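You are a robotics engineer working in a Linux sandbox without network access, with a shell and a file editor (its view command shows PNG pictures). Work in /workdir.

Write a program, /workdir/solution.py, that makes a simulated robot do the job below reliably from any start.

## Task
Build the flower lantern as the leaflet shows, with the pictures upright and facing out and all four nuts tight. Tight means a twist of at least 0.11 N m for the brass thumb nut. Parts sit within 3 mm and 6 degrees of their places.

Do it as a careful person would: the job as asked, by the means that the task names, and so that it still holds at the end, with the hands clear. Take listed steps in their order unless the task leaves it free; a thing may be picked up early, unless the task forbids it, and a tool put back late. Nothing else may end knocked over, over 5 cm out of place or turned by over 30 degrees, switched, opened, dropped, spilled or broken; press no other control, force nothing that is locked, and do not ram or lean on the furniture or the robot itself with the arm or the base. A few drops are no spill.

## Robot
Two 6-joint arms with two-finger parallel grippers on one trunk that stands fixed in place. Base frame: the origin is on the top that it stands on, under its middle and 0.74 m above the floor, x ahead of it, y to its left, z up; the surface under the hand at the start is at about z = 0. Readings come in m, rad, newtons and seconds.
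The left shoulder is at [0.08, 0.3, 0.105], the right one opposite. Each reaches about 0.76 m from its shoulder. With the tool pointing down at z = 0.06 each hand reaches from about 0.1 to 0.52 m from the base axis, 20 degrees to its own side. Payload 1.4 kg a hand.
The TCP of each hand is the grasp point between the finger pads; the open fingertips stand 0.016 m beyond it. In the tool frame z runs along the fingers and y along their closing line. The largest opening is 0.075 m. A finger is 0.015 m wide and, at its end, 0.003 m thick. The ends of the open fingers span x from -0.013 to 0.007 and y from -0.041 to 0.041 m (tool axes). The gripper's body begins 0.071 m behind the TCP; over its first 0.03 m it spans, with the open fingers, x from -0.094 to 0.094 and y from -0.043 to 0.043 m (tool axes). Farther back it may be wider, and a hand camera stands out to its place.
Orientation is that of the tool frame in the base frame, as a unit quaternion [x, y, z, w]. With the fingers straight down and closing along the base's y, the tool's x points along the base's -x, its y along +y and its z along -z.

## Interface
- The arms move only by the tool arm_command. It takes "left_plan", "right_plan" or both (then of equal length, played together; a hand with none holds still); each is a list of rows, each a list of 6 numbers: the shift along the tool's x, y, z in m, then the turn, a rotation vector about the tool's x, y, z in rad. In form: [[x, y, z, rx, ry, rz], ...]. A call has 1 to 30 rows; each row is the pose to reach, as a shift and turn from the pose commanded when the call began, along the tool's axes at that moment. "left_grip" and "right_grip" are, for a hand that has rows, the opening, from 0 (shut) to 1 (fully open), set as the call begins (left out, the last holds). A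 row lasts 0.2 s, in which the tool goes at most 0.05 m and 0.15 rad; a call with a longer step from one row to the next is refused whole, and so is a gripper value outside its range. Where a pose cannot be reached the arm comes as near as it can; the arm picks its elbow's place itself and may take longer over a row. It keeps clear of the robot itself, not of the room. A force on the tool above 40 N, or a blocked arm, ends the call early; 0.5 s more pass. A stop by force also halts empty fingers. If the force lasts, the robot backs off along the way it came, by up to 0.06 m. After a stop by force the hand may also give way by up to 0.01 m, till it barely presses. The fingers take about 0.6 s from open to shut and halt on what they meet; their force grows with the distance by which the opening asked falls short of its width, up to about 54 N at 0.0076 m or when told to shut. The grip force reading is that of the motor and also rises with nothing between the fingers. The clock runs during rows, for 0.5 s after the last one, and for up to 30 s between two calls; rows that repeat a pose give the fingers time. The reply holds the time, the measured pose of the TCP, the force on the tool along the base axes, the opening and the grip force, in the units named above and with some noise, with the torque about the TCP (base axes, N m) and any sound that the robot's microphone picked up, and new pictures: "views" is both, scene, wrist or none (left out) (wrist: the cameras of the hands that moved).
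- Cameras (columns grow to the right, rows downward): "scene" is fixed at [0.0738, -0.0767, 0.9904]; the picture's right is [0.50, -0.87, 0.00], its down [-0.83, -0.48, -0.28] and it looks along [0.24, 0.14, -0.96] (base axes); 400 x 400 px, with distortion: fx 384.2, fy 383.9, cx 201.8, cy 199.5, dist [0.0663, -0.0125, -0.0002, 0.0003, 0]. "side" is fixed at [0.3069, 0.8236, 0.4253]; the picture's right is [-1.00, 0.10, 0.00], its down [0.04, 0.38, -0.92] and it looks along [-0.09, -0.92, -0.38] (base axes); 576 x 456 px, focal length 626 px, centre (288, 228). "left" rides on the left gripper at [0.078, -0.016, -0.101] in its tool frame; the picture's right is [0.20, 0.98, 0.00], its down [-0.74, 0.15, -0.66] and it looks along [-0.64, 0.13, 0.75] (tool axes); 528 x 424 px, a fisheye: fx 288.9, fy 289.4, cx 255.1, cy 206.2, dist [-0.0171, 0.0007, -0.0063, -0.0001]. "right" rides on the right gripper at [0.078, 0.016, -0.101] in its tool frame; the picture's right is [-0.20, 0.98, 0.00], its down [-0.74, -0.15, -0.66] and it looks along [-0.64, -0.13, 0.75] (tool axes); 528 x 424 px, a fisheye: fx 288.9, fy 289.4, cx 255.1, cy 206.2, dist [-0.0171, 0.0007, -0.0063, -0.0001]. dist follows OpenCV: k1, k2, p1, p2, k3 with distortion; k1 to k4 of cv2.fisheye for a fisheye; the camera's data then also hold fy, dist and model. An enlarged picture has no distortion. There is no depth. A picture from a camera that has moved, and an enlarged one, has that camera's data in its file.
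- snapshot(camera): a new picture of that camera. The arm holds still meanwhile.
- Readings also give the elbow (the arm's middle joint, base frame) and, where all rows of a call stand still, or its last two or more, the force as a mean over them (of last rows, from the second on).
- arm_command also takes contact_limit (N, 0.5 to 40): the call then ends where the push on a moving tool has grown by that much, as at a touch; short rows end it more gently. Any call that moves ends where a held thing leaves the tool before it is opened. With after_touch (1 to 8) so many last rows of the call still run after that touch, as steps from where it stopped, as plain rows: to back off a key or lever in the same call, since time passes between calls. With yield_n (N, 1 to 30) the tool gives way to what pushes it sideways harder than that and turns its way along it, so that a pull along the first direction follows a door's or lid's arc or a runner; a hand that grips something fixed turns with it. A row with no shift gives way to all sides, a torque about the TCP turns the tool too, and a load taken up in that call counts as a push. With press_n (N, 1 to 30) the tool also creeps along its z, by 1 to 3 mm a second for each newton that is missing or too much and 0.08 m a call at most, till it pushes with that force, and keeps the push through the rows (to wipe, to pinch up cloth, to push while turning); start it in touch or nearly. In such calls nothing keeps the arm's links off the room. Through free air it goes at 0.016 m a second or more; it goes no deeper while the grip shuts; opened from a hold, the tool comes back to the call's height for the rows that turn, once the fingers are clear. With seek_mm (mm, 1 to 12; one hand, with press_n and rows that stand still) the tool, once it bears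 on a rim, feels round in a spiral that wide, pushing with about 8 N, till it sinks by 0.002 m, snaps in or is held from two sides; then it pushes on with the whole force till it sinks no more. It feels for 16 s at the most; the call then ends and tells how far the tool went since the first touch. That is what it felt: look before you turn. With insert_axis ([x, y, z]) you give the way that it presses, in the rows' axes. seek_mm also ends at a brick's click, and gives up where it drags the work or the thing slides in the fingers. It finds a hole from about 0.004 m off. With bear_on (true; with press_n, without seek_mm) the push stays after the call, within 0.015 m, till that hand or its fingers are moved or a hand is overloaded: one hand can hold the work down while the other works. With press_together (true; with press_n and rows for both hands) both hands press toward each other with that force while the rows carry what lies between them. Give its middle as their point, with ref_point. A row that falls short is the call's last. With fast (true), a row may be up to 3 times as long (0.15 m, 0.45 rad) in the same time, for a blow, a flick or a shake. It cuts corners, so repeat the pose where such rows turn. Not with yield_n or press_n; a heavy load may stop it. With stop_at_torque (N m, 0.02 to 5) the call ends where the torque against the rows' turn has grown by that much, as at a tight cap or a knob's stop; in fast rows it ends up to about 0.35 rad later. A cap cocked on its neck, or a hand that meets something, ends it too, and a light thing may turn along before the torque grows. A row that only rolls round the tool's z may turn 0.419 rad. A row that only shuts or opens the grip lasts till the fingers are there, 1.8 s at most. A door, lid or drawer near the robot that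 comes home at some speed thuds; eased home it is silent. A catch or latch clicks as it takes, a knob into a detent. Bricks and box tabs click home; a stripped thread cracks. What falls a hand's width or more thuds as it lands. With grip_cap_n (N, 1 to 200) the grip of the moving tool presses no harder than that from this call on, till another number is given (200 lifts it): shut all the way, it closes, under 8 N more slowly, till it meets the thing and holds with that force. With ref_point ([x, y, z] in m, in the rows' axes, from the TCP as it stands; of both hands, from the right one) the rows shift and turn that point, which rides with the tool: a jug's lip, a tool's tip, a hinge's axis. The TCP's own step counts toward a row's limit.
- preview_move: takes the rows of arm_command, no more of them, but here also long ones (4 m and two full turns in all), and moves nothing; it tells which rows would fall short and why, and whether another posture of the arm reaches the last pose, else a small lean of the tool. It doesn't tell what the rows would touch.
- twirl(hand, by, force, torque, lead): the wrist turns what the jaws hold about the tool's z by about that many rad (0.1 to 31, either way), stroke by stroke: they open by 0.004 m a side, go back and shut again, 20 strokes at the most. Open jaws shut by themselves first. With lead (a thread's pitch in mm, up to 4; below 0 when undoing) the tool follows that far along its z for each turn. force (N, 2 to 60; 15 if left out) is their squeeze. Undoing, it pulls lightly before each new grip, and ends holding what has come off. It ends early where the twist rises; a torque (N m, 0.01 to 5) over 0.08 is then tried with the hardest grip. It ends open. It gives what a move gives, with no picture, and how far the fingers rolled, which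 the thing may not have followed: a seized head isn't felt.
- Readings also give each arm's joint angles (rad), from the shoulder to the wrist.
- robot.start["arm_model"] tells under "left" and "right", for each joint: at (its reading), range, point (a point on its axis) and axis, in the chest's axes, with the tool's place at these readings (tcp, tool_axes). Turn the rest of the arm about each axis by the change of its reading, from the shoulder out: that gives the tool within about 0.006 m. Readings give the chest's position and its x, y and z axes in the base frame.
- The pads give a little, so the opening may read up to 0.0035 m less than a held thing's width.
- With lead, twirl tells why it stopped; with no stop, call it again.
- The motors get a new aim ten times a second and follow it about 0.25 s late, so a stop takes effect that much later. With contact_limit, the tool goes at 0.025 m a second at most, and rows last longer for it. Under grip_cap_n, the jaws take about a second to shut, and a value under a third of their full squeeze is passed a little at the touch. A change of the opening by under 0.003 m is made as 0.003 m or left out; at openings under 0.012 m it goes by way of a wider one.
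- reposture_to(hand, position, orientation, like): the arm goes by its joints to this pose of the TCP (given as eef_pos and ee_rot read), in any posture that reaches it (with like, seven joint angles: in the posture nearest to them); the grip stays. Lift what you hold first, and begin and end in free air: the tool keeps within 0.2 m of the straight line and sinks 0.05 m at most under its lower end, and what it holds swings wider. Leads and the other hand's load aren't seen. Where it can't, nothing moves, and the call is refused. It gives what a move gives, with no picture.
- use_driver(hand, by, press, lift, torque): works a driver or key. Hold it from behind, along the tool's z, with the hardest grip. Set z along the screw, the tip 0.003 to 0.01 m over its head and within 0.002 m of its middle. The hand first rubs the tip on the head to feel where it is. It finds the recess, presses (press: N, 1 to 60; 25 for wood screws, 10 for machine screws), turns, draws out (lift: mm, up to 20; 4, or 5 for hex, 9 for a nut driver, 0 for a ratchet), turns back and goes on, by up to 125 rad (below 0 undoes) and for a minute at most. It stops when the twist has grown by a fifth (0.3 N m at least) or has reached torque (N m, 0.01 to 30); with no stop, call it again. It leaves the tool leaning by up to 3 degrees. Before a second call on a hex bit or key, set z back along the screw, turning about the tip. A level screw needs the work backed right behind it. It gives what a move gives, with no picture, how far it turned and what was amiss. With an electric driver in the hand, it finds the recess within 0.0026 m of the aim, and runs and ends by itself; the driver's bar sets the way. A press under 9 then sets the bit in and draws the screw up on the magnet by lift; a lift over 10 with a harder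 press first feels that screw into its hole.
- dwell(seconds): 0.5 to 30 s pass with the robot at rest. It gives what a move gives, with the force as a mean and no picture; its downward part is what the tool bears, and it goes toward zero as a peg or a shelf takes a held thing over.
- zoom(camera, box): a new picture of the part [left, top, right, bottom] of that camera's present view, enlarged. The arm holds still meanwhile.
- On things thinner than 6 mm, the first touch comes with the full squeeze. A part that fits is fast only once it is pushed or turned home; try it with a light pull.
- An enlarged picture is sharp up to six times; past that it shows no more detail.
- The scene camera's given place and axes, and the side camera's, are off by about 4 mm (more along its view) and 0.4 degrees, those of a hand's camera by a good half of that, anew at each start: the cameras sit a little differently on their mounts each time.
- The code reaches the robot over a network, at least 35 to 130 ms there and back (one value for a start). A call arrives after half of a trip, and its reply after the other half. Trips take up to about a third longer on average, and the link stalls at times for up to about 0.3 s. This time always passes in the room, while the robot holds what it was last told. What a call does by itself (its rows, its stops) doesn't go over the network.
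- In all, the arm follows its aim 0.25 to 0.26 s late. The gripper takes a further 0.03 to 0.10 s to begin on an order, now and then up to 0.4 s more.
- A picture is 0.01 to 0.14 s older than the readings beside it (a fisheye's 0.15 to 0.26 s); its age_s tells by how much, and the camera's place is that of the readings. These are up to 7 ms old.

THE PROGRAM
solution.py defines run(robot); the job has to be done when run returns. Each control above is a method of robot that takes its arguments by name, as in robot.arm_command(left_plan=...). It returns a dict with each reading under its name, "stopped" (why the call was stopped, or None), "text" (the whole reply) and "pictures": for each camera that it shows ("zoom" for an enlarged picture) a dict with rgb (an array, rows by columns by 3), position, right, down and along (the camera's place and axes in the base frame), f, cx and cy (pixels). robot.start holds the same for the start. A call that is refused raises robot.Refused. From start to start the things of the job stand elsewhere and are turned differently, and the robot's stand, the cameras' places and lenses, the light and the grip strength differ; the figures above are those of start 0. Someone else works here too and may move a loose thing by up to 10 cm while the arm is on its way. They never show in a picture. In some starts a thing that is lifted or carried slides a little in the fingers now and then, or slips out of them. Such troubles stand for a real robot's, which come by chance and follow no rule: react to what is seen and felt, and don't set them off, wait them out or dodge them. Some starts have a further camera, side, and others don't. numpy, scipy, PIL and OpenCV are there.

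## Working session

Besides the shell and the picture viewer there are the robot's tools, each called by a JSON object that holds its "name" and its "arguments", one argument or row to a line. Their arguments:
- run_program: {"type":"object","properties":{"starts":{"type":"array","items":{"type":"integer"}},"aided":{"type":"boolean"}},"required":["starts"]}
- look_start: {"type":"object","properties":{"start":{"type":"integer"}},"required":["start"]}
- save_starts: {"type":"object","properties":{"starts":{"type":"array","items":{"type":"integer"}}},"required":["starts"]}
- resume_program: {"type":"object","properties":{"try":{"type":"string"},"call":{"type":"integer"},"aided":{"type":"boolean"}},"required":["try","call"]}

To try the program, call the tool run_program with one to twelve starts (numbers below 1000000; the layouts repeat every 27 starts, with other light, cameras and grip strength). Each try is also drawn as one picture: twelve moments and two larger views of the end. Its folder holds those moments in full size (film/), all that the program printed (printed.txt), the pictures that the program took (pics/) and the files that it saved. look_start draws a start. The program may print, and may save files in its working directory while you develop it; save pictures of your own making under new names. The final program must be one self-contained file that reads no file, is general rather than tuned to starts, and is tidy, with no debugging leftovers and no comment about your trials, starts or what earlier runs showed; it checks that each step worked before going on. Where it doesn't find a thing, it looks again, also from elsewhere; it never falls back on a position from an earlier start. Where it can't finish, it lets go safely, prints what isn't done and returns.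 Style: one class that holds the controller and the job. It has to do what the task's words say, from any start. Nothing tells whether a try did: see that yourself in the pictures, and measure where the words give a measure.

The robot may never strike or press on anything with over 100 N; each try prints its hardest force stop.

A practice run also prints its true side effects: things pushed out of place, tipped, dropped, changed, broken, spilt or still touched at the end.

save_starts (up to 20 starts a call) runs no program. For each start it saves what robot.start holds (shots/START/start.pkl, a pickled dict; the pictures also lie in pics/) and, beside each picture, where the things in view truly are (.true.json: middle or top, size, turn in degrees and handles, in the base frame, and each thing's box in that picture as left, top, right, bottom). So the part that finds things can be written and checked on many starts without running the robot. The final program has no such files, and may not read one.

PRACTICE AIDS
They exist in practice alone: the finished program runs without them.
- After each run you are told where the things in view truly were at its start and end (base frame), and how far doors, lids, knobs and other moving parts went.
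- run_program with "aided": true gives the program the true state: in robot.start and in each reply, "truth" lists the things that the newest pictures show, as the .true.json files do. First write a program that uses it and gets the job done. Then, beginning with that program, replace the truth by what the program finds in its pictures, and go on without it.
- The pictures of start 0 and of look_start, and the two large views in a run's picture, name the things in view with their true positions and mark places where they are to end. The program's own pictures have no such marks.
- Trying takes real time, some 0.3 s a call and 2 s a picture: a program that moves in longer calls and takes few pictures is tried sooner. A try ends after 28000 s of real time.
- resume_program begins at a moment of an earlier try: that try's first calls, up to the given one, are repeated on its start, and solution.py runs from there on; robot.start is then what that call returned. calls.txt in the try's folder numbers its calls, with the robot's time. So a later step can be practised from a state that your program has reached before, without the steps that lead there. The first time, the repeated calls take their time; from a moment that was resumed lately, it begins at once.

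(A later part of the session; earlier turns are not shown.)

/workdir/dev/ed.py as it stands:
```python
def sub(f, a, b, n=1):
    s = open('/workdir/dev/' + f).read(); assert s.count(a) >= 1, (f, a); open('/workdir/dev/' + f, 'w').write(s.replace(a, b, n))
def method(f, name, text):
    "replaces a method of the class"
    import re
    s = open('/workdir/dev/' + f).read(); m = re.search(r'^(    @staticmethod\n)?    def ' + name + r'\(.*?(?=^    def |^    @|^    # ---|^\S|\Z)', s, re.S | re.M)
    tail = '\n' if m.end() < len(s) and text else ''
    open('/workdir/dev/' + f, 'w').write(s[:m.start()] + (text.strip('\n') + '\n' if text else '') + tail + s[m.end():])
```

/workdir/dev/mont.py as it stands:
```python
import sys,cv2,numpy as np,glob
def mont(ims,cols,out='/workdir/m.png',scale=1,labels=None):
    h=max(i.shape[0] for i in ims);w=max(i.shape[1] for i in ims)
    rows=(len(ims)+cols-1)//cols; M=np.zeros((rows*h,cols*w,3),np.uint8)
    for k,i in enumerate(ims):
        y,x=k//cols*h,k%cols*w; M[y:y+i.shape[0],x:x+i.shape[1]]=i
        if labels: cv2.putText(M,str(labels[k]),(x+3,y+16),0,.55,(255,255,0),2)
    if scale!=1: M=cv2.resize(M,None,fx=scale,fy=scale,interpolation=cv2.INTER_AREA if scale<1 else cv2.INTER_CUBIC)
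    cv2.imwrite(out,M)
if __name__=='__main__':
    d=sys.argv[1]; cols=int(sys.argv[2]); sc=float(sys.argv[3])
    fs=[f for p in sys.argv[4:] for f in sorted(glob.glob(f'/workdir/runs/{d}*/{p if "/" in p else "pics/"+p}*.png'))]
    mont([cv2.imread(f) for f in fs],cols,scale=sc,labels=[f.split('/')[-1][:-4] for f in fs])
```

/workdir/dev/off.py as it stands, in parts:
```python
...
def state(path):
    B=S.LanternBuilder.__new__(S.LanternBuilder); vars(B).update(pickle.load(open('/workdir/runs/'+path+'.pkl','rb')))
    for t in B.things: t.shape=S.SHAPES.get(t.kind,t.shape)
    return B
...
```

View /workdir/m.png

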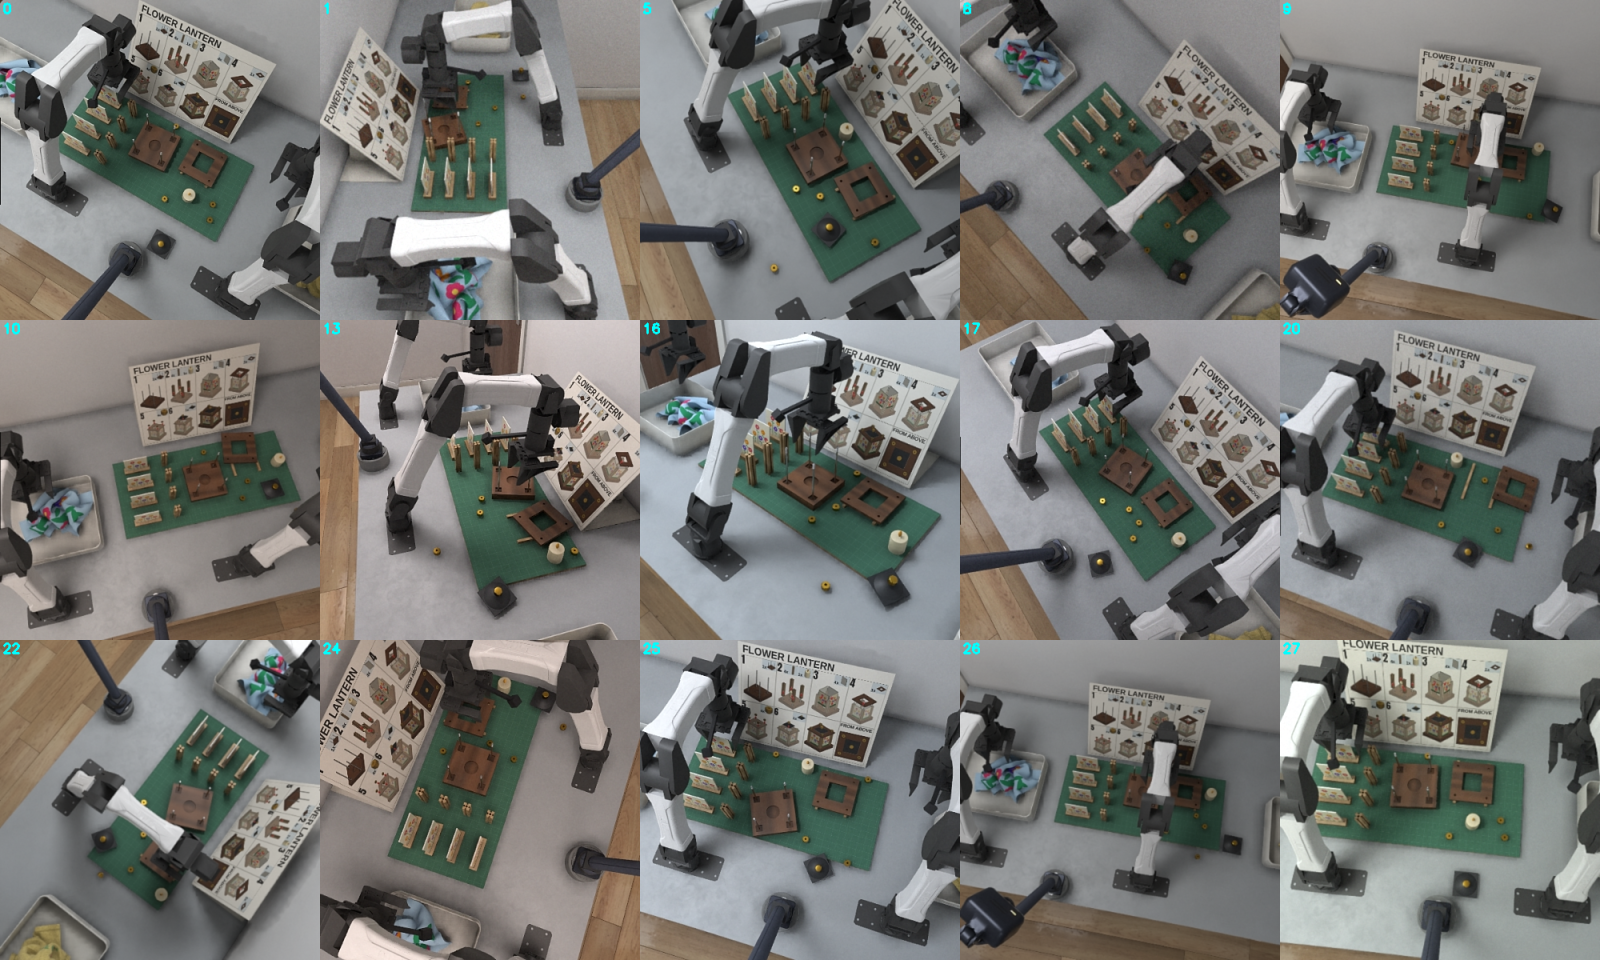

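{"name": "run_program", "arguments": {
  "starts": [28,32,36,37,40,43,47,49,51,52,53,46],
  "aided": true
}}

```text
start 28: the program ran to its end; ended at 10 s after 16 calls; force stops 0; side effects: none; picture: runs/025_start28/film.png
truly, at the start (base frame, m): lantern base middle [0.435, -0.241, 0.077], turned 108.0 degrees; battery candle middle [0.488, -0.535, 0.04], turned -152.0 degrees; grooved corner post middle [0.269, -0.125, 0.06], turned -90.0 degrees; grooved corner post middle [0.333, -0.125, 0.06], turned -90.0 degrees; grooved corner post middle [0.397, -0.125, 0.06], turned -90.0 degrees; grooved corner post middle [0.461, -0.125, 0.06], turned -90.0 degrees; flower panel middle [0.272, -0.025, 0.056], turned -90.0 degrees; flower panel middle [0.336, -0.025, 0.056], turned -90.0 degrees; flower panel middle [0.4, -0.025, 0.056], turned -90.0 degrees; flower panel middle [0.464, -0.025, 0.056], turned -90.0 degrees; lantern top frame middle [0.425, -0.41, 0.022], turned -90.0 degrees; lantern roof middle [0.157, -0.559, 0.021], turned 1.0 degrees; brass thumb nut middle [0.366, -0.499, 0.016], turned 36.0 degrees; brass thumb nut middle [0.319, -0.28, 0.016], turned -49.0 degrees; brass thumb nut middle [0.261, -0.36, 0.016], turned 90.0 degrees; brass thumb nut middle [0.154, -0.432, 0.007], turned -19.0 degrees
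truly, at the end (base frame, m): lantern base middle [0.435, -0.241, 0.077], turned 108.0 degrees; battery candle middle [0.488, -0.535, 0.04], turned -152.0 degrees; grooved corner post middle [0.269, -0.125, 0.06], turned -90.0 degrees; grooved corner post middle [0.333, -0.125, 0.06], turned -90.0 degrees; grooved corner post middle [0.397, -0.125, 0.06], turned -90.0 degrees; grooved corner post middle [0.461, -0.125, 0.06], turned -90.0 degrees; flower panel middle [0.272, -0.025, 0.056], turned -90.0 degrees; flower panel middle [0.336, -0.025, 0.056], turned -90.0 degrees; flower panel middle [0.4, -0.025, 0.056], turned -90.0 degrees; flower panel middle [0.464, -0.025, 0.056], turned -90.0 degrees; lantern top frame middle [0.425, -0.41, 0.022], turned -90.0 degrees; lantern roof middle [0.157, -0.559, 0.021], turned 1.0 degrees; brass thumb nut middle [0.366, -0.499, 0.016], turned 36.0 degrees; brass thumb nut middle [0.319, -0.28, 0.016], turned -49.0 degrees; brass thumb nut middle [0.261, -0.36, 0.016], turned 90.0 degrees; brass thumb nut middle [0.154, -0.432, 0.007], turned -19.0 degrees

start 32: the program ran to its end; ended at 10 s after 16 calls; force stops 0; side effects: none; picture: runs/025_start32/film.png
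truly, at the start (base frame, m): lantern base middle [0.315, 0.1, 0.077], turned -90.0 degrees; battery candle middle [0.422, 0.119, 0.04], turned -173.0 degrees; grooved corner post middle [0.219, 0.225, 0.06], turned -90.0 degrees; grooved corner post middle [0.283, 0.225, 0.06], turned -90.0 degrees; grooved corner post middle [0.347, 0.225, 0.06], turned -90.0 degrees; grooved corner post middle [0.411, 0.225, 0.06], turned -90.0 degrees; flower panel middle [0.222, 0.325, 0.056], turned -90.0 degrees; flower panel middle [0.286, 0.325, 0.056], turned -90.0 degrees; flower panel middle [0.35, 0.325, 0.056], turned -90.0 degrees; flower panel middle [0.414, 0.325, 0.056], turned -90.0 degrees; lantern top frame middle [0.376, -0.049, 0.022], turned -93.0 degrees; lantern roof middle [0.238, -0.098, 0.03], turned 107.0 degrees; brass thumb nut middle [0.263, -0.01, 0.016], turned 90.0 degrees; brass thumb nut middle [0.325, -0.182, 0.016], turned -29.0 degrees; brass thumb nut middle [0.216, 0.039, 0.016], turned -109.0 degrees; brass thumb nut middle [0.07, -0.114, 0.007], turned 128.0 degrees
truly, at the end (base frame, m): lantern base middle [0.315, 0.1, 0.077], turned -90.0 degrees; battery candle middle [0.422, 0.119, 0.04], turned -173.0 degrees; grooved corner post middle [0.219, 0.225, 0.06], turned -90.0 degrees; grooved corner post middle [0.283, 0.225, 0.06], turned -90.0 degrees; grooved corner post middle [0.347, 0.225, 0.06], turned -90.0 degrees; grooved corner post middle [0.411, 0.225, 0.06], turned -90.0 degrees; flower panel middle [0.222, 0.325, 0.056], turned -90.0 degrees; flower panel middle [0.286, 0.325, 0.056], turned -90.0 degrees; flower panel middle [0.35, 0.325, 0.056], turned -90.0 degrees; flower panel middle [0.414, 0.325, 0.056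], turned -90.0 degrees; lantern top frame middle [0.376, -0.049, 0.022], turned -93.0 degrees; lantern roof middle [0.238, -0.098, 0.03], turned 107.0 degrees; brass thumb nut middle [0.263, -0.01, 0.016], turned 90.0 degrees; brass thumb nut middle [0.325, -0.182, 0.016], turned -29.0 degrees; brass thumb nut middle [0.216, 0.039, 0.016], turned -109.0 degrees; brass thumb nut middle [0.07, -0.114, 0.007], turned 128.0 degrees

start 36: the program ran to its end; ended at 12 s after 16 calls; force stops 0; side effects: none; picture: runs/025_start36/film.png
truly, at the start (base frame, m): lantern base middle [0.443, -0.257, 0.077], turned 175.0 degrees; battery candle middle [0.498, -0.501, 0.04], turned -176.0 degrees; grooved corner post middle [0.273, -0.119, 0.06], turned -90.0 degrees; grooved corner post middle [0.337, -0.119, 0.06], turned -90.0 degrees; grooved corner post middle [0.401, -0.119, 0.06], turned -90.0 degrees; grooved corner post middle [0.465, -0.119, 0.06], turned -90.0 degrees; flower panel middle [0.276, -0.019, 0.056], turned -90.0 degrees; flower panel middle [0.34, -0.019, 0.056], turned -90.0 degrees; flower panel middle [0.404, -0.019, 0.056], turned -90.0 degrees; flower panel middle [0.468, -0.019, 0.056], turned -90.0 degrees; lantern top frame middle [0.429, -0.404, 0.022], turned -90.0 degrees; lantern roof middle [0.274, -0.576, 0.026], turned -107.0 degrees; brass thumb nut middle [0.472, -0.175, 0.016], turned -97.0 degrees; brass thumb nut middle [0.34, -0.3, 0.016], turned -136.0 degrees; brass thumb nut middle [0.265, -0.354, 0.016], turned 90.0 degrees; brass thumb nut middle [0.239, -0.498, 0.016], turned 83.0 degrees
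truly, at the end (base frame, m): lantern base middle [0.443, -0.257, 0.077], turned 175.0 degrees; battery candle middle [0.498, -0.501, 0.04], turned -176.0 degrees; grooved corner post middle [0.273, -0.119, 0.06], turned -90.0 degrees; grooved corner post middle [0.337, -0.119, 0.06], turned -90.0 degrees; grooved corner post middle [0.401, -0.119, 0.06], turned -90.0 degrees; grooved corner post middle [0.465, -0.119, 0.06], turned -90.0 degrees; flower panel middle [0.276, -0.019, 0.056], turned -90.0 degrees; flower panel middle [0.34, -0.019, 0.056], turned -90.0 degrees; flower panel middle [0.404, -0.019, 0.056], turned -90.0 degrees; flower panel middle [0.468, -0.019, 0.056], turned -90.0 degrees; lantern top frame middle [0.429, -0.404, 0.022], turned -90.0 degrees; lantern roof middle [0.274, -0.576, 0.026], turned -107.0 degrees; brass thumb nut middle [0.472, -0.175, 0.016], turned -97.0 degrees; brass thumb nut middle [0.34, -0.3, 0.016], turned -136.0 degrees; brass thumb nut middle [0.265, -0.354, 0.016], turned 90.0 degrees; brass thumb nut middle [0.239, -0.498, 0.016], turned 83.0 degrees

start 37: the program ran to its end; ended at 12 s after 16 calls; force stops 0; side effects: none; picture: runs/025_start37/film.png
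truly, at the start (base frame, m): lantern base middle [0.365, -0.25, 0.077], turned -90.0 degrees; battery candle middle [0.379, -0.523, 0.04], turned 61.0 degrees; grooved corner post middle [0.269, -0.125, 0.06], turned -90.0 degrees; grooved corner post middle [0.333, -0.125, 0.06], turned -90.0 degrees; grooved corner post middle [0.397, -0.125, 0.06], turned -90.0 degrees; grooved corner post middle [0.461, -0.125, 0.06], turned -90.0 degrees; flower panel middle [0.272, -0.025, 0.056], turned -90.0 degrees; flower panel middle [0.336, -0.025, 0.056], turned -90.0 degrees; flower panel middle [0.4, -0.025, 0.056], turned -90.0 degrees; flower panel middle [0.464, -0.025, 0.056], turned -90.0 degrees; lantern top frame middle [0.46, -0.406, 0.022], turned 79.0 degrees; lantern roof middle [0.284, -0.474, 0.03], turned -177.0 degrees; brass thumb nut middle [0.472, -0.276, 0.016], turned 97.0 degrees; brass thumb nut middle [0.33, -0.398, 0.016], turned -172.0 degrees; brass thumb nut middle [0.274, -0.362, 0.016], turned 144.0 degrees; brass thumb nut middle [0.193, -0.534, 0.007], turned 62.0 degrees
truly, at the end (base frame, m): lantern base middle [0.365, -0.25, 0.077], turned -90.0 degrees; battery candle middle [0.379, -0.523, 0.04], turned 61.0 degrees; grooved corner post middle [0.269, -0.125, 0.06], turned -90.0 degrees; grooved corner post middle [0.333, -0.125, 0.06], turned -90.0 degrees; grooved corner post middle [0.397, -0.125, 0.06], turned -90.0 degrees; grooved corner post middle [0.461, -0.125, 0.06], turned -90.0 degrees; flower panel middle [0.272, -0.025, 0.056], turned -90.0 degrees; flower panel middle [0.336, -0.025, 0.056], turned -90.0 degrees; flower panel middle [0.4, -0.025, 0.056], turned -90.0 degrees; flower panel middle [0.464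, -0.025, 0.056], turned -90.0 degrees; lantern top frame middle [0.46, -0.406, 0.022], turned 79.0 degrees; lantern roof middle [0.284, -0.474, 0.03], turned -177.0 degrees; brass thumb nut middle [0.472, -0.276, 0.016], turned 97.0 degrees; brass thumb nut middle [0.33, -0.398, 0.016], turned -172.0 degrees; brass thumb nut middle [0.274, -0.362, 0.016], turned 144.0 degrees; brass thumb nut middle [0.193, -0.534, 0.007], turned 62.0 degrees

start 40: the program ran to its end; ended at 11 s after 16 calls; force stops 0; side effects: none; picture: runs/025_start40/film.png
truly, at the start (base frame, m): lantern base middle [0.42, -0.239, 0.077], turned -108.0 degrees; battery candle middle [0.435, -0.522, 0.04], turned -90.0 degrees; grooved corner post middle [0.269, -0.125, 0.06], turned -90.0 degrees; grooved corner post middle [0.333, -0.125, 0.06], turned -90.0 degrees; grooved corner post middle [0.397, -0.125, 0.06], turned -90.0 degrees; grooved corner post middle [0.461, -0.125, 0.06], turned -90.0 degrees; flower panel middle [0.272, -0.025, 0.056], turned -90.0 degrees; flower panel middle [0.336, -0.025, 0.056], turned -90.0 degrees; flower panel middle [0.4, -0.025, 0.056], turned -90.0 degrees; flower panel middle [0.464, -0.025, 0.056], turned -90.0 degrees; lantern top frame middle [0.448, -0.412, 0.022], turned -71.0 degrees; lantern roof middle [0.262, -0.586, 0.026], turned 113.0 degrees; brass thumb nut middle [0.307, -0.281, 0.016], turned -71.0 degrees; brass thumb nut middle [0.488, -0.523, 0.016], turned -136.0 degrees; brass thumb nut middle [0.288, -0.335, 0.016], turned 127.0 degrees; brass thumb nut middle [0.147, -0.426, 0.007], turned -121.0 degrees
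truly, at the end (base frame, m): lantern base middle [0.42, -0.239, 0.077], turned -108.0 degrees; battery candle middle [0.435, -0.522, 0.04], turned -90.0 degrees; grooved corner post middle [0.269, -0.125, 0.06], turned -90.0 degrees; grooved corner post middle [0.333, -0.125, 0.06], turned -90.0 degrees; grooved corner post middle [0.397, -0.125, 0.06], turned -90.0 degrees; grooved corner post middle [0.461, -0.125, 0.06], turned -90.0 degrees; flower panel middle [0.272, -0.025, 0.056], turned -90.0 degrees; flower panel middle [0.336, -0.025, 0.056], turned -90.0 degrees; flower panel middle [0.4, -0.025, 0.056], turned -90.0 degrees; flower panel middle [0.464, -0.025, 0.056], turned -90.0 degrees; lantern top frame middle [0.448, -0.412, 0.022], turned -71.0 degrees; lantern roof middle [0.262, -0.586, 0.026], turned 113.0 degrees; brass thumb nut middle [0.307, -0.281, 0.016], turned -71.0 degrees; brass thumb nut middle [0.488, -0.523, 0.016], turned -136.0 degrees; brass thumb nut middle [0.288, -0.335, 0.016], turned 127.0 degrees; brass thumb nut middle [0.147, -0.426, 0.007], turned -121.0 degrees

start 43: the program ran to its end; ended at 11 s after 16 calls; force stops 0; side effects: none; picture: runs/025_start43/film.png
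truly, at the start (base frame, m): lantern base middle [0.372, -0.342, 0.077], turned -89.0 degrees; battery candle middle [0.346, -0.625, 0.04], turned 3.0 degrees; grooved corner post middle [0.274, -0.218, 0.06], turned -89.0 degrees; grooved corner post middle [0.338, -0.217, 0.06], turned -89.0 degrees; grooved corner post middle [0.402, -0.217, 0.06], turned -89.0 degrees; grooved corner post middle [0.466, -0.216, 0.06], turned -89.0 degrees; flower panel middle [0.275, -0.118, 0.056], turned -89.0 degrees; flower panel middle [0.339, -0.117, 0.056], turned -89.0 degrees; flower panel middle [0.403, -0.116, 0.056], turned -89.0 degrees; flower panel middle [0.467, -0.116, 0.056], turned -89.0 degrees; lantern top frame middle [0.433, -0.501, 0.022], turned -89.0 degrees; lantern roof middle [0.244, -0.669, 0.027], turned -21.0 degrees; brass thumb nut middle [0.349, -0.447, 0.016], turned -96.0 degrees; brass thumb nut middle [0.491, -0.409, 0.016], turned 111.0 degrees; brass thumb nut middle [0.276, -0.43, 0.016], turned -110.0 degrees; brass thumb nut middle [0.16, -0.568, 0.007], turned -137.0 degrees
truly, at the end (base frame, m): lantern base middle [0.372, -0.342, 0.077], turned -89.0 degrees; battery candle middle [0.346, -0.625, 0.04], turned 3.0 degrees; grooved corner post middle [0.274, -0.218, 0.06], turned -89.0 degrees; grooved corner post middle [0.338, -0.217, 0.06], turned -89.0 degrees; grooved corner post middle [0.402, -0.217, 0.06], turned -89.0 degrees; grooved corner post middle [0.466, -0.216, 0.06], turned -89.0 degrees; flower panel middle [0.275, -0.118, 0.056], turned -89.0 degrees; flower panel middle [0.339, -0.117, 0.056], turned -89.0 degrees; flower panel middle [0.403, -0.116, 0.056], turned -89.0 degrees; flower panel middle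 [0.467, -0.116, 0.056], turned -89.0 degrees; lantern top frame middle [0.433, -0.501, 0.022], turned -89.0 degrees; lantern roof middle [0.244, -0.669, 0.027], turned -21.0 degrees; brass thumb nut middle [0.349, -0.447, 0.016], turned -96.0 degrees; brass thumb nut middle [0.491, -0.409, 0.016], turned 111.0 degrees; brass thumb nut middle [0.276, -0.43, 0.016], turned -110.0 degrees; brass thumb nut middle [0.16, -0.568, 0.007], turned -137.0 degrees

start 47: the program ran to its end; ended at 10 s after 16 calls; force stops 0; side effects: none; picture: runs/025_start47/film.png
truly, at the start (base frame, m): lantern base middle [0.365, 0.1, 0.077], turned -90.0 degrees; battery candle middle [0.475, 0.042, 0.04], turned -15.0 degrees; grooved corner post middle [0.269, 0.225, 0.06], turned -90.0 degrees; grooved corner post middle [0.333, 0.225, 0.06], turned -90.0 degrees; grooved corner post middle [0.397, 0.225, 0.06], turned -90.0 degrees; grooved corner post middle [0.461, 0.225, 0.06], turned -90.0 degrees; flower panel middle [0.272, 0.325, 0.056], turned -90.0 degrees; flower panel middle [0.336, 0.325, 0.056], turned -90.0 degrees; flower panel middle [0.4, 0.325, 0.056], turned -90.0 degrees; flower panel middle [0.464, 0.325, 0.056], turned -90.0 degrees; lantern top frame middle [0.449, -0.163, 0.017], turned 88.0 degrees; lantern roof middle [0.207, -0.082, 0.026], turned -11.0 degrees; brass thumb nut middle [0.442, -0.064, 0.016], turned 135.0 degrees; brass thumb nut middle [0.299, -0.146, 0.016], turned 7.0 degrees; brass thumb nut middle [0.258, 0.018, 0.016], turned -114.0 degrees; brass thumb nut middle [0.287, -0.247, 0.007], turned -3.0 degrees
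truly, at the end (base frame, m): lantern base middle [0.365, 0.1, 0.077], turned -90.0 degrees; battery candle middle [0.475, 0.042, 0.04], turned -15.0 degrees; grooved corner post middle [0.269, 0.225, 0.06], turned -90.0 degrees; grooved corner post middle [0.333, 0.225, 0.06], turned -90.0 degrees; grooved corner post middle [0.397, 0.225, 0.06], turned -90.0 degrees; grooved corner post middle [0.461, 0.225, 0.06], turned -90.0 degrees; flower panel middle [0.272, 0.325, 0.056], turned -90.0 degrees; flower panel middle [0.336, 0.325, 0.056], turned -90.0 degrees; flower panel middle [0.4, 0.325, 0.056], turned -90.0 degrees; flower panel middle [0.464, 0.325, 0.056], turned -90.0 degrees; lantern top frame middle [0.449, -0.163, 0.017], turned 88.0 degrees; lantern roof middle [0.207, -0.082, 0.026], turned -11.0 degrees; brass thumb nut middle [0.442, -0.064, 0.016], turned 135.0 degrees; brass thumb nut middle [0.299, -0.146, 0.016], turned 7.0 degrees; brass thumb nut middle [0.258, 0.018, 0.016], turned -114.0 degrees; brass thumb nut middle [0.287, -0.247, 0.007], turned -3.0 degrees

start 49: the program ran to its end; ended at 12 s after 16 calls; force stops 0; side effects: none; picture: runs/025_start49/film.png
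truly, at the start (base frame, m): lantern base middle [0.393, -0.142, 0.077], turned 24.0 degrees; battery candle middle [0.483, -0.414, 0.04], turned 131.0 degrees; grooved corner post middle [0.269, -0.025, 0.06], turned -90.0 degrees; grooved corner post middle [0.333, -0.025, 0.06], turned -90.0 degrees; grooved corner post middle [0.397, -0.025, 0.06], turned -90.0 degrees; grooved corner post middle [0.461, -0.025, 0.06], turned -90.0 degrees; flower panel middle [0.272, 0.075, 0.056], turned -90.0 degrees; flower panel middle [0.336, 0.075, 0.056], turned -90.0 degrees; flower panel middle [0.4, 0.075, 0.056], turned -90.0 degrees; flower panel middle [0.464, 0.075, 0.056], turned -90.0 degrees; lantern top frame middle [0.425, -0.31, 0.022], turned -90.0 degrees; lantern roof middle [0.239, -0.387, 0.03], turned 57.0 degrees; brass thumb nut middle [0.362, -0.41, 0.016], turned 132.0 degrees; brass thumb nut middle [0.328, -0.299, 0.016], turned 151.0 degrees; brass thumb nut middle [0.267, -0.216, 0.016], turned 169.0 degrees; brass thumb nut middle [0.296, -0.478, 0.008], turned 172.0 degrees
truly, at the end (base frame, m): lantern base middle [0.393, -0.142, 0.077], turned 24.0 degrees; battery candle middle [0.483, -0.414, 0.04], turned 131.0 degrees; grooved corner post middle [0.269, -0.025, 0.06], turned -90.0 degrees; grooved corner post middle [0.333, -0.025, 0.06], turned -90.0 degrees; grooved corner post middle [0.397, -0.025, 0.06], turned -90.0 degrees; grooved corner post middle [0.461, -0.025, 0.06], turned -90.0 degrees; flower panel middle [0.272, 0.075, 0.056], turned -90.0 degrees; flower panel middle [0.336, 0.075, 0.056], turned -90.0 degrees; flower panel middle [0.4, 0.075, 0.056], turned -90.0 degrees; flower panel middle [0.464, 0.075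, 0.056], turned -90.0 degrees; lantern top frame middle [0.425, -0.31, 0.022], turned -90.0 degrees; lantern roof middle [0.239, -0.387, 0.03], turned 57.0 degrees; brass thumb nut middle [0.362, -0.41, 0.016], turned 132.0 degrees; brass thumb nut middle [0.328, -0.299, 0.016], turned 151.0 degrees; brass thumb nut middle [0.267, -0.216, 0.016], turned 169.0 degrees; brass thumb nut middle [0.296, -0.478, 0.008], turned 172.0 degrees

start 51: the program ran to its end; ended at 12 s after 16 calls; force stops 0; side effects: none; picture: runs/025_start51/film.png
truly, at the start (base frame, m): lantern base middle [0.382, -0.15, 0.077], turned -89.0 degrees; battery candle middle [0.375, -0.42, 0.04], turned -119.0 degrees; grooved corner post middle [0.284, -0.026, 0.06], turned -89.0 degrees; grooved corner post middle [0.348, -0.025, 0.06], turned -89.0 degrees; grooved corner post middle [0.412, -0.024, 0.06], turned -89.0 degrees; grooved corner post middle [0.476, -0.023, 0.06], turned -89.0 degrees; flower panel middle [0.284, 0.074, 0.056], turned -89.0 degrees; flower panel middle [0.348, 0.075, 0.056], turned -89.0 degrees; flower panel middle [0.412, 0.076, 0.056], turned -89.0 degrees; flower panel middle [0.476, 0.077, 0.056], turned -89.0 degrees; lantern top frame middle [0.445, -0.308, 0.022], turned -89.0 degrees; lantern roof middle [0.251, -0.425, 0.03], turned 174.0 degrees; brass thumb nut middle [0.478, -0.172, 0.016], turned 95.0 degrees; brass thumb nut middle [0.357, -0.24, 0.016], turned -65.0 degrees; brass thumb nut middle [0.276, -0.218, 0.016], turned -79.0 degrees; brass thumb nut middle [0.169, -0.365, 0.007], turned 168.0 degrees
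truly, at the end (base frame, m): lantern base middle [0.382, -0.15, 0.077], turned -89.0 degrees; battery candle middle [0.375, -0.42, 0.04], turned -119.0 degrees; grooved corner post middle [0.284, -0.026, 0.06], turned -89.0 degrees; grooved corner post middle [0.348, -0.025, 0.06], turned -89.0 degrees; grooved corner post middle [0.412, -0.024, 0.06], turned -89.0 degrees; grooved corner post middle [0.476, -0.023, 0.06], turned -89.0 degrees; flower panel middle [0.284, 0.074, 0.056], turned -89.0 degrees; flower panel middle [0.348, 0.075, 0.056], turned -89.0 degrees; flower panel middle [0.412, 0.076, 0.056], turned -89.0 degrees; flower panel middle [0.476, 0.077, 0.056], turned -89.0 degrees; lantern top frame middle [0.445, -0.308, 0.022], turned -89.0 degrees; lantern roof middle [0.251, -0.425, 0.03], turned 174.0 degrees; brass thumb nut middle [0.478, -0.172, 0.016], turned 95.0 degrees; brass thumb nut middle [0.357, -0.24, 0.016], turned -65.0 degrees; brass thumb nut middle [0.276, -0.218, 0.016], turned -79.0 degrees; brass thumb nut middle [0.169, -0.365, 0.007], turned 168.0 degrees

start 52: the program ran to its end; ended at 11 s after 16 calls; force stops 0; side effects: none; picture: runs/025_start52/film.png
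truly, at the start (base frame, m): lantern base middle [0.261, 0.105, 0.077], turned 24.0 degrees; battery candle middle [0.431, 0.046, 0.04], turned -110.0 degrees; grooved corner post middle [0.219, 0.225, 0.06], turned -90.0 degrees; grooved corner post middle [0.283, 0.225, 0.06], turned -90.0 degrees; grooved corner post middle [0.347, 0.225, 0.06], turned -90.0 degrees; grooved corner post middle [0.411, 0.225, 0.06], turned -90.0 degrees; flower panel middle [0.222, 0.325, 0.056], turned -90.0 degrees; flower panel middle [0.286, 0.325, 0.056], turned -90.0 degrees; flower panel middle [0.35, 0.325, 0.056], turned -90.0 degrees; flower panel middle [0.414, 0.325, 0.056], turned -90.0 degrees; lantern top frame middle [0.375, -0.06, 0.022], turned -90.0 degrees; lantern roof middle [0.141, -0.068, 0.025], turned 40.0 degrees; brass thumb nut middle [0.445, -0.144, 0.016], turned -14.0 degrees; brass thumb nut middle [0.447, 0.155, 0.016], turned -16.0 degrees; brass thumb nut middle [0.211, -0.01, 0.016], turned 90.0 degrees; brass thumb nut middle [0.178, -0.144, 0.016], turned -110.0 degrees
truly, at the end (base frame, m): lantern base middle [0.261, 0.105, 0.077], turned 24.0 degrees; battery candle middle [0.431, 0.046, 0.04], turned -110.0 degrees; grooved corner post middle [0.219, 0.225, 0.06], turned -90.0 degrees; grooved corner post middle [0.283, 0.225, 0.06], turned -90.0 degrees; grooved corner post middle [0.347, 0.225, 0.06], turned -90.0 degrees; grooved corner post middle [0.411, 0.225, 0.06], turned -90.0 degrees; flower panel middle [0.222, 0.325, 0.056], turned -90.0 degrees; flower panel middle [0.286, 0.325, 0.056], turned -90.0 degrees; flower panel middle [0.35, 0.325, 0.056], turned -90.0 degrees; flower panel middle [0.414, 0.325, 0.056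], turned -90.0 degrees; lantern top frame middle [0.375, -0.06, 0.022], turned -90.0 degrees; lantern roof middle [0.141, -0.068, 0.025], turned 40.0 degrees; brass thumb nut middle [0.445, -0.144, 0.016], turned -14.0 degrees; brass thumb nut middle [0.447, 0.155, 0.016], turned -16.0 degrees; brass thumb nut middle [0.211, -0.01, 0.016], turned 90.0 degrees; brass thumb nut middle [0.178, -0.144, 0.016], turned -110.0 degrees

start 53: the program ran to its end; ended at 11 s after 16 calls; force stops 0; side effects: none; picture: runs/025_start53/film.png
truly, at the start (base frame, m): lantern base middle [0.396, -0.252, 0.077], turned -1.0 degrees; battery candle middle [0.429, -0.504, 0.04], turned -2.0 degrees; grooved corner post middle [0.269, -0.125, 0.06], turned -90.0 degrees; grooved corner post middle [0.333, -0.125, 0.06], turned -90.0 degrees; grooved corner post middle [0.397, -0.125, 0.06], turned -90.0 degrees; grooved corner post middle [0.461, -0.125, 0.06], turned -90.0 degrees; flower panel middle [0.272, -0.025, 0.056], turned -90.0 degrees; flower panel middle [0.336, -0.025, 0.056], turned -90.0 degrees; flower panel middle [0.4, -0.025, 0.056], turned -90.0 degrees; flower panel middle [0.464, -0.025, 0.056], turned -90.0 degrees; lantern top frame middle [0.425, -0.41, 0.022], turned -90.0 degrees; lantern roof middle [0.257, -0.606, 0.021], turned 88.0 degrees; brass thumb nut middle [0.339, -0.462, 0.016], turned -159.0 degrees; brass thumb nut middle [0.304, -0.497, 0.016], turned -73.0 degrees; brass thumb nut middle [0.261, -0.36, 0.016], turned 90.0 degrees; brass thumb nut middle [0.189, -0.486, 0.007], turned 29.0 degrees
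truly, at the end (base frame, m): lantern base middle [0.396, -0.252, 0.077], turned -1.0 degrees; battery candle middle [0.429, -0.504, 0.04], turned -2.0 degrees; grooved corner post middle [0.269, -0.125, 0.06], turned -90.0 degrees; grooved corner post middle [0.333, -0.125, 0.06], turned -90.0 degrees; grooved corner post middle [0.397, -0.125, 0.06], turned -90.0 degrees; grooved corner post middle [0.461, -0.125, 0.06], turned -90.0 degrees; flower panel middle [0.272, -0.025, 0.056], turned -90.0 degrees; flower panel middle [0.336, -0.025, 0.056], turned -90.0 degrees; flower panel middle [0.4, -0.025, 0.056], turned -90.0 degrees; flower panel middle [0.464, -0.025, 0.056], turned -90.0 degrees; lantern top frame middle [0.425, -0.41, 0.022], turned -90.0 degrees; lantern roof middle [0.257, -0.606, 0.021], turned 88.0 degrees; brass thumb nut middle [0.339, -0.462, 0.016], turned -159.0 degrees; brass thumb nut middle [0.304, -0.497, 0.016], turned -73.0 degrees; brass thumb nut middle [0.261, -0.36, 0.016], turned 90.0 degrees; brass thumb nut middle [0.189, -0.486, 0.007], turned 29.0 degrees

start 46: the program ran to its end; ended at 12 s after 16 calls; force stops 0; side effects: none; picture: runs/025_start46/film.png
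truly, at the start (base frame, m): lantern base middle [0.354, 0.11, 0.077], turned 100.0 degrees; battery candle middle [0.397, -0.155, 0.04], turned 169.0 degrees; grooved corner post middle [0.269, 0.225, 0.06], turned -90.0 degrees; grooved corner post middle [0.333, 0.225, 0.06], turned -90.0 degrees; grooved corner post middle [0.397, 0.225, 0.06], turned -90.0 degrees; grooved corner post middle [0.461, 0.225, 0.06], turned -90.0 degrees; flower panel middle [0.272, 0.325, 0.056], turned -90.0 degrees; flower panel middle [0.336, 0.325, 0.056], turned -90.0 degrees; flower panel middle [0.4, 0.325, 0.056], turned -90.0 degrees; flower panel middle [0.464, 0.325, 0.056], turned -90.0 degrees; lantern top frame middle [0.425, -0.06, 0.022], turned -90.0 degrees; lantern roof middle [0.309, -0.226, 0.027], turned 136.0 degrees; brass thumb nut middle [0.332, 0.004, 0.016], turned -160.0 degrees; brass thumb nut middle [0.327, -0.093, 0.016], turned 114.0 degrees; brass thumb nut middle [0.261, -0.01, 0.016], turned 90.0 degrees; brass thumb nut middle [0.29, -0.136, 0.016], turned -131.0 degrees
truly, at the end (base frame, m): lantern base middle [0.354, 0.11, 0.077], turned 100.0 degrees; battery candle middle [0.397, -0.155, 0.04], turned 169.0 degrees; grooved corner post middle [0.269, 0.225, 0.06], turned -90.0 degrees; grooved corner post middle [0.333, 0.225, 0.06], turned -90.0 degrees; grooved corner post middle [0.397, 0.225, 0.06], turned -90.0 degrees; grooved corner post middle [0.461, 0.225, 0.06], turned -90.0 degrees; flower panel middle [0.272, 0.325, 0.056], turned -90.0 degrees; flower panel middle [0.336, 0.325, 0.056], turned -90.0 degrees; flower panel middle [0.4, 0.325, 0.056], turned -90.0 degrees; flower panel middle [0.464, 0.325, 0.056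], turned -90.0 degrees; lantern top frame middle [0.425, -0.06, 0.022], turned -90.0 degrees; lantern roof middle [0.309, -0.226, 0.027], turned 136.0 degrees; brass thumb nut middle [0.332, 0.004, 0.016], turned -160.0 degrees; brass thumb nut middle [0.327, -0.093, 0.016], turned 114.0 degrees; brass thumb nut middle [0.261, -0.01, 0.016], turned 90.0 degrees; brass thumb nut middle [0.29, -0.136, 0.016], turned -131.0 degrees
```

```bash
cd /workdir/dev
cat > sv.py <<'EOF'
from off import *
RUNS=[28,32,36,37,40,43,46,47,49,51,52,53]
def load(s):
    d=pickle.load(open(f'/workdir/runs/025_start{s}/survey.pkl','rb')); B=state(f'025_start{s}/state'+glob.glob(f'/workdir/runs/025_start{s}/state*.pkl')[0].split('state')[-1][:-4]); return d,B
EOF
python3 - <<'EOF'
from sv import *
ims=[]
for s in RUNS:
    d,B=load(s); ims.append(np.array(d['scene']['rgb'])[...,::-1].copy())
print(d['tiles'][0]['rgb'].shape, {k:v for k,v in d['tiles'][0].items() if k!='rgb'}, {k:v for k,v in d['scene'].items() if k!='rgb'})
print({(t['name'],tuple(t['size'])) for t in d['scene_truth']})
mont(ims,4,scale=.9,labels=[str(s) for s in RUNS])
EOF
```

```text
(400, 400, 3) {'position': array([-0.08, -0.03,  0.65]), 'right': array([-0.4 , -0.92,  0.  ]), 'down': array([-0.64,  0.28, -0.71]), 'along': array([ 0.65, -0.28, -0.7 ]), 'f': 410.6, 'cx': 538.3, 'cy': 531.9, 'age_s': 0.09} {'position': array([-0.08, -0.03,  0.65]), 'right': array([-0.4 , -0.92,  0.  ]), 'down': array([-0.64,  0.28, -0.71]), 'along': array([ 0.65, -0.28, -0.7 ]), 'f': 142.7, 'cx': 201.8, 'cy': 199.5, 'fy': 142.6, 'dist': array([ 0.07, -0.01, -0.  ,  0.  ,  0.  ]), 'model': 'radial', 'age_s': 0.108}
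{('battery candle', (0.038, 0.038, 0.061)), ('flower panel', (0.079, 0.003, 0.095)), ('brass thumb nut', (0.018, 0.018, 0.014)), ('lantern top frame', (0.12, 0.12, 0.008)), ('grooved corner post', (0.018, 0.018, 0.102)), ('lantern roof', (0.066, 0.066, 0.041)), ('lantern base', (0.13, 0.13, 0.135))}
```

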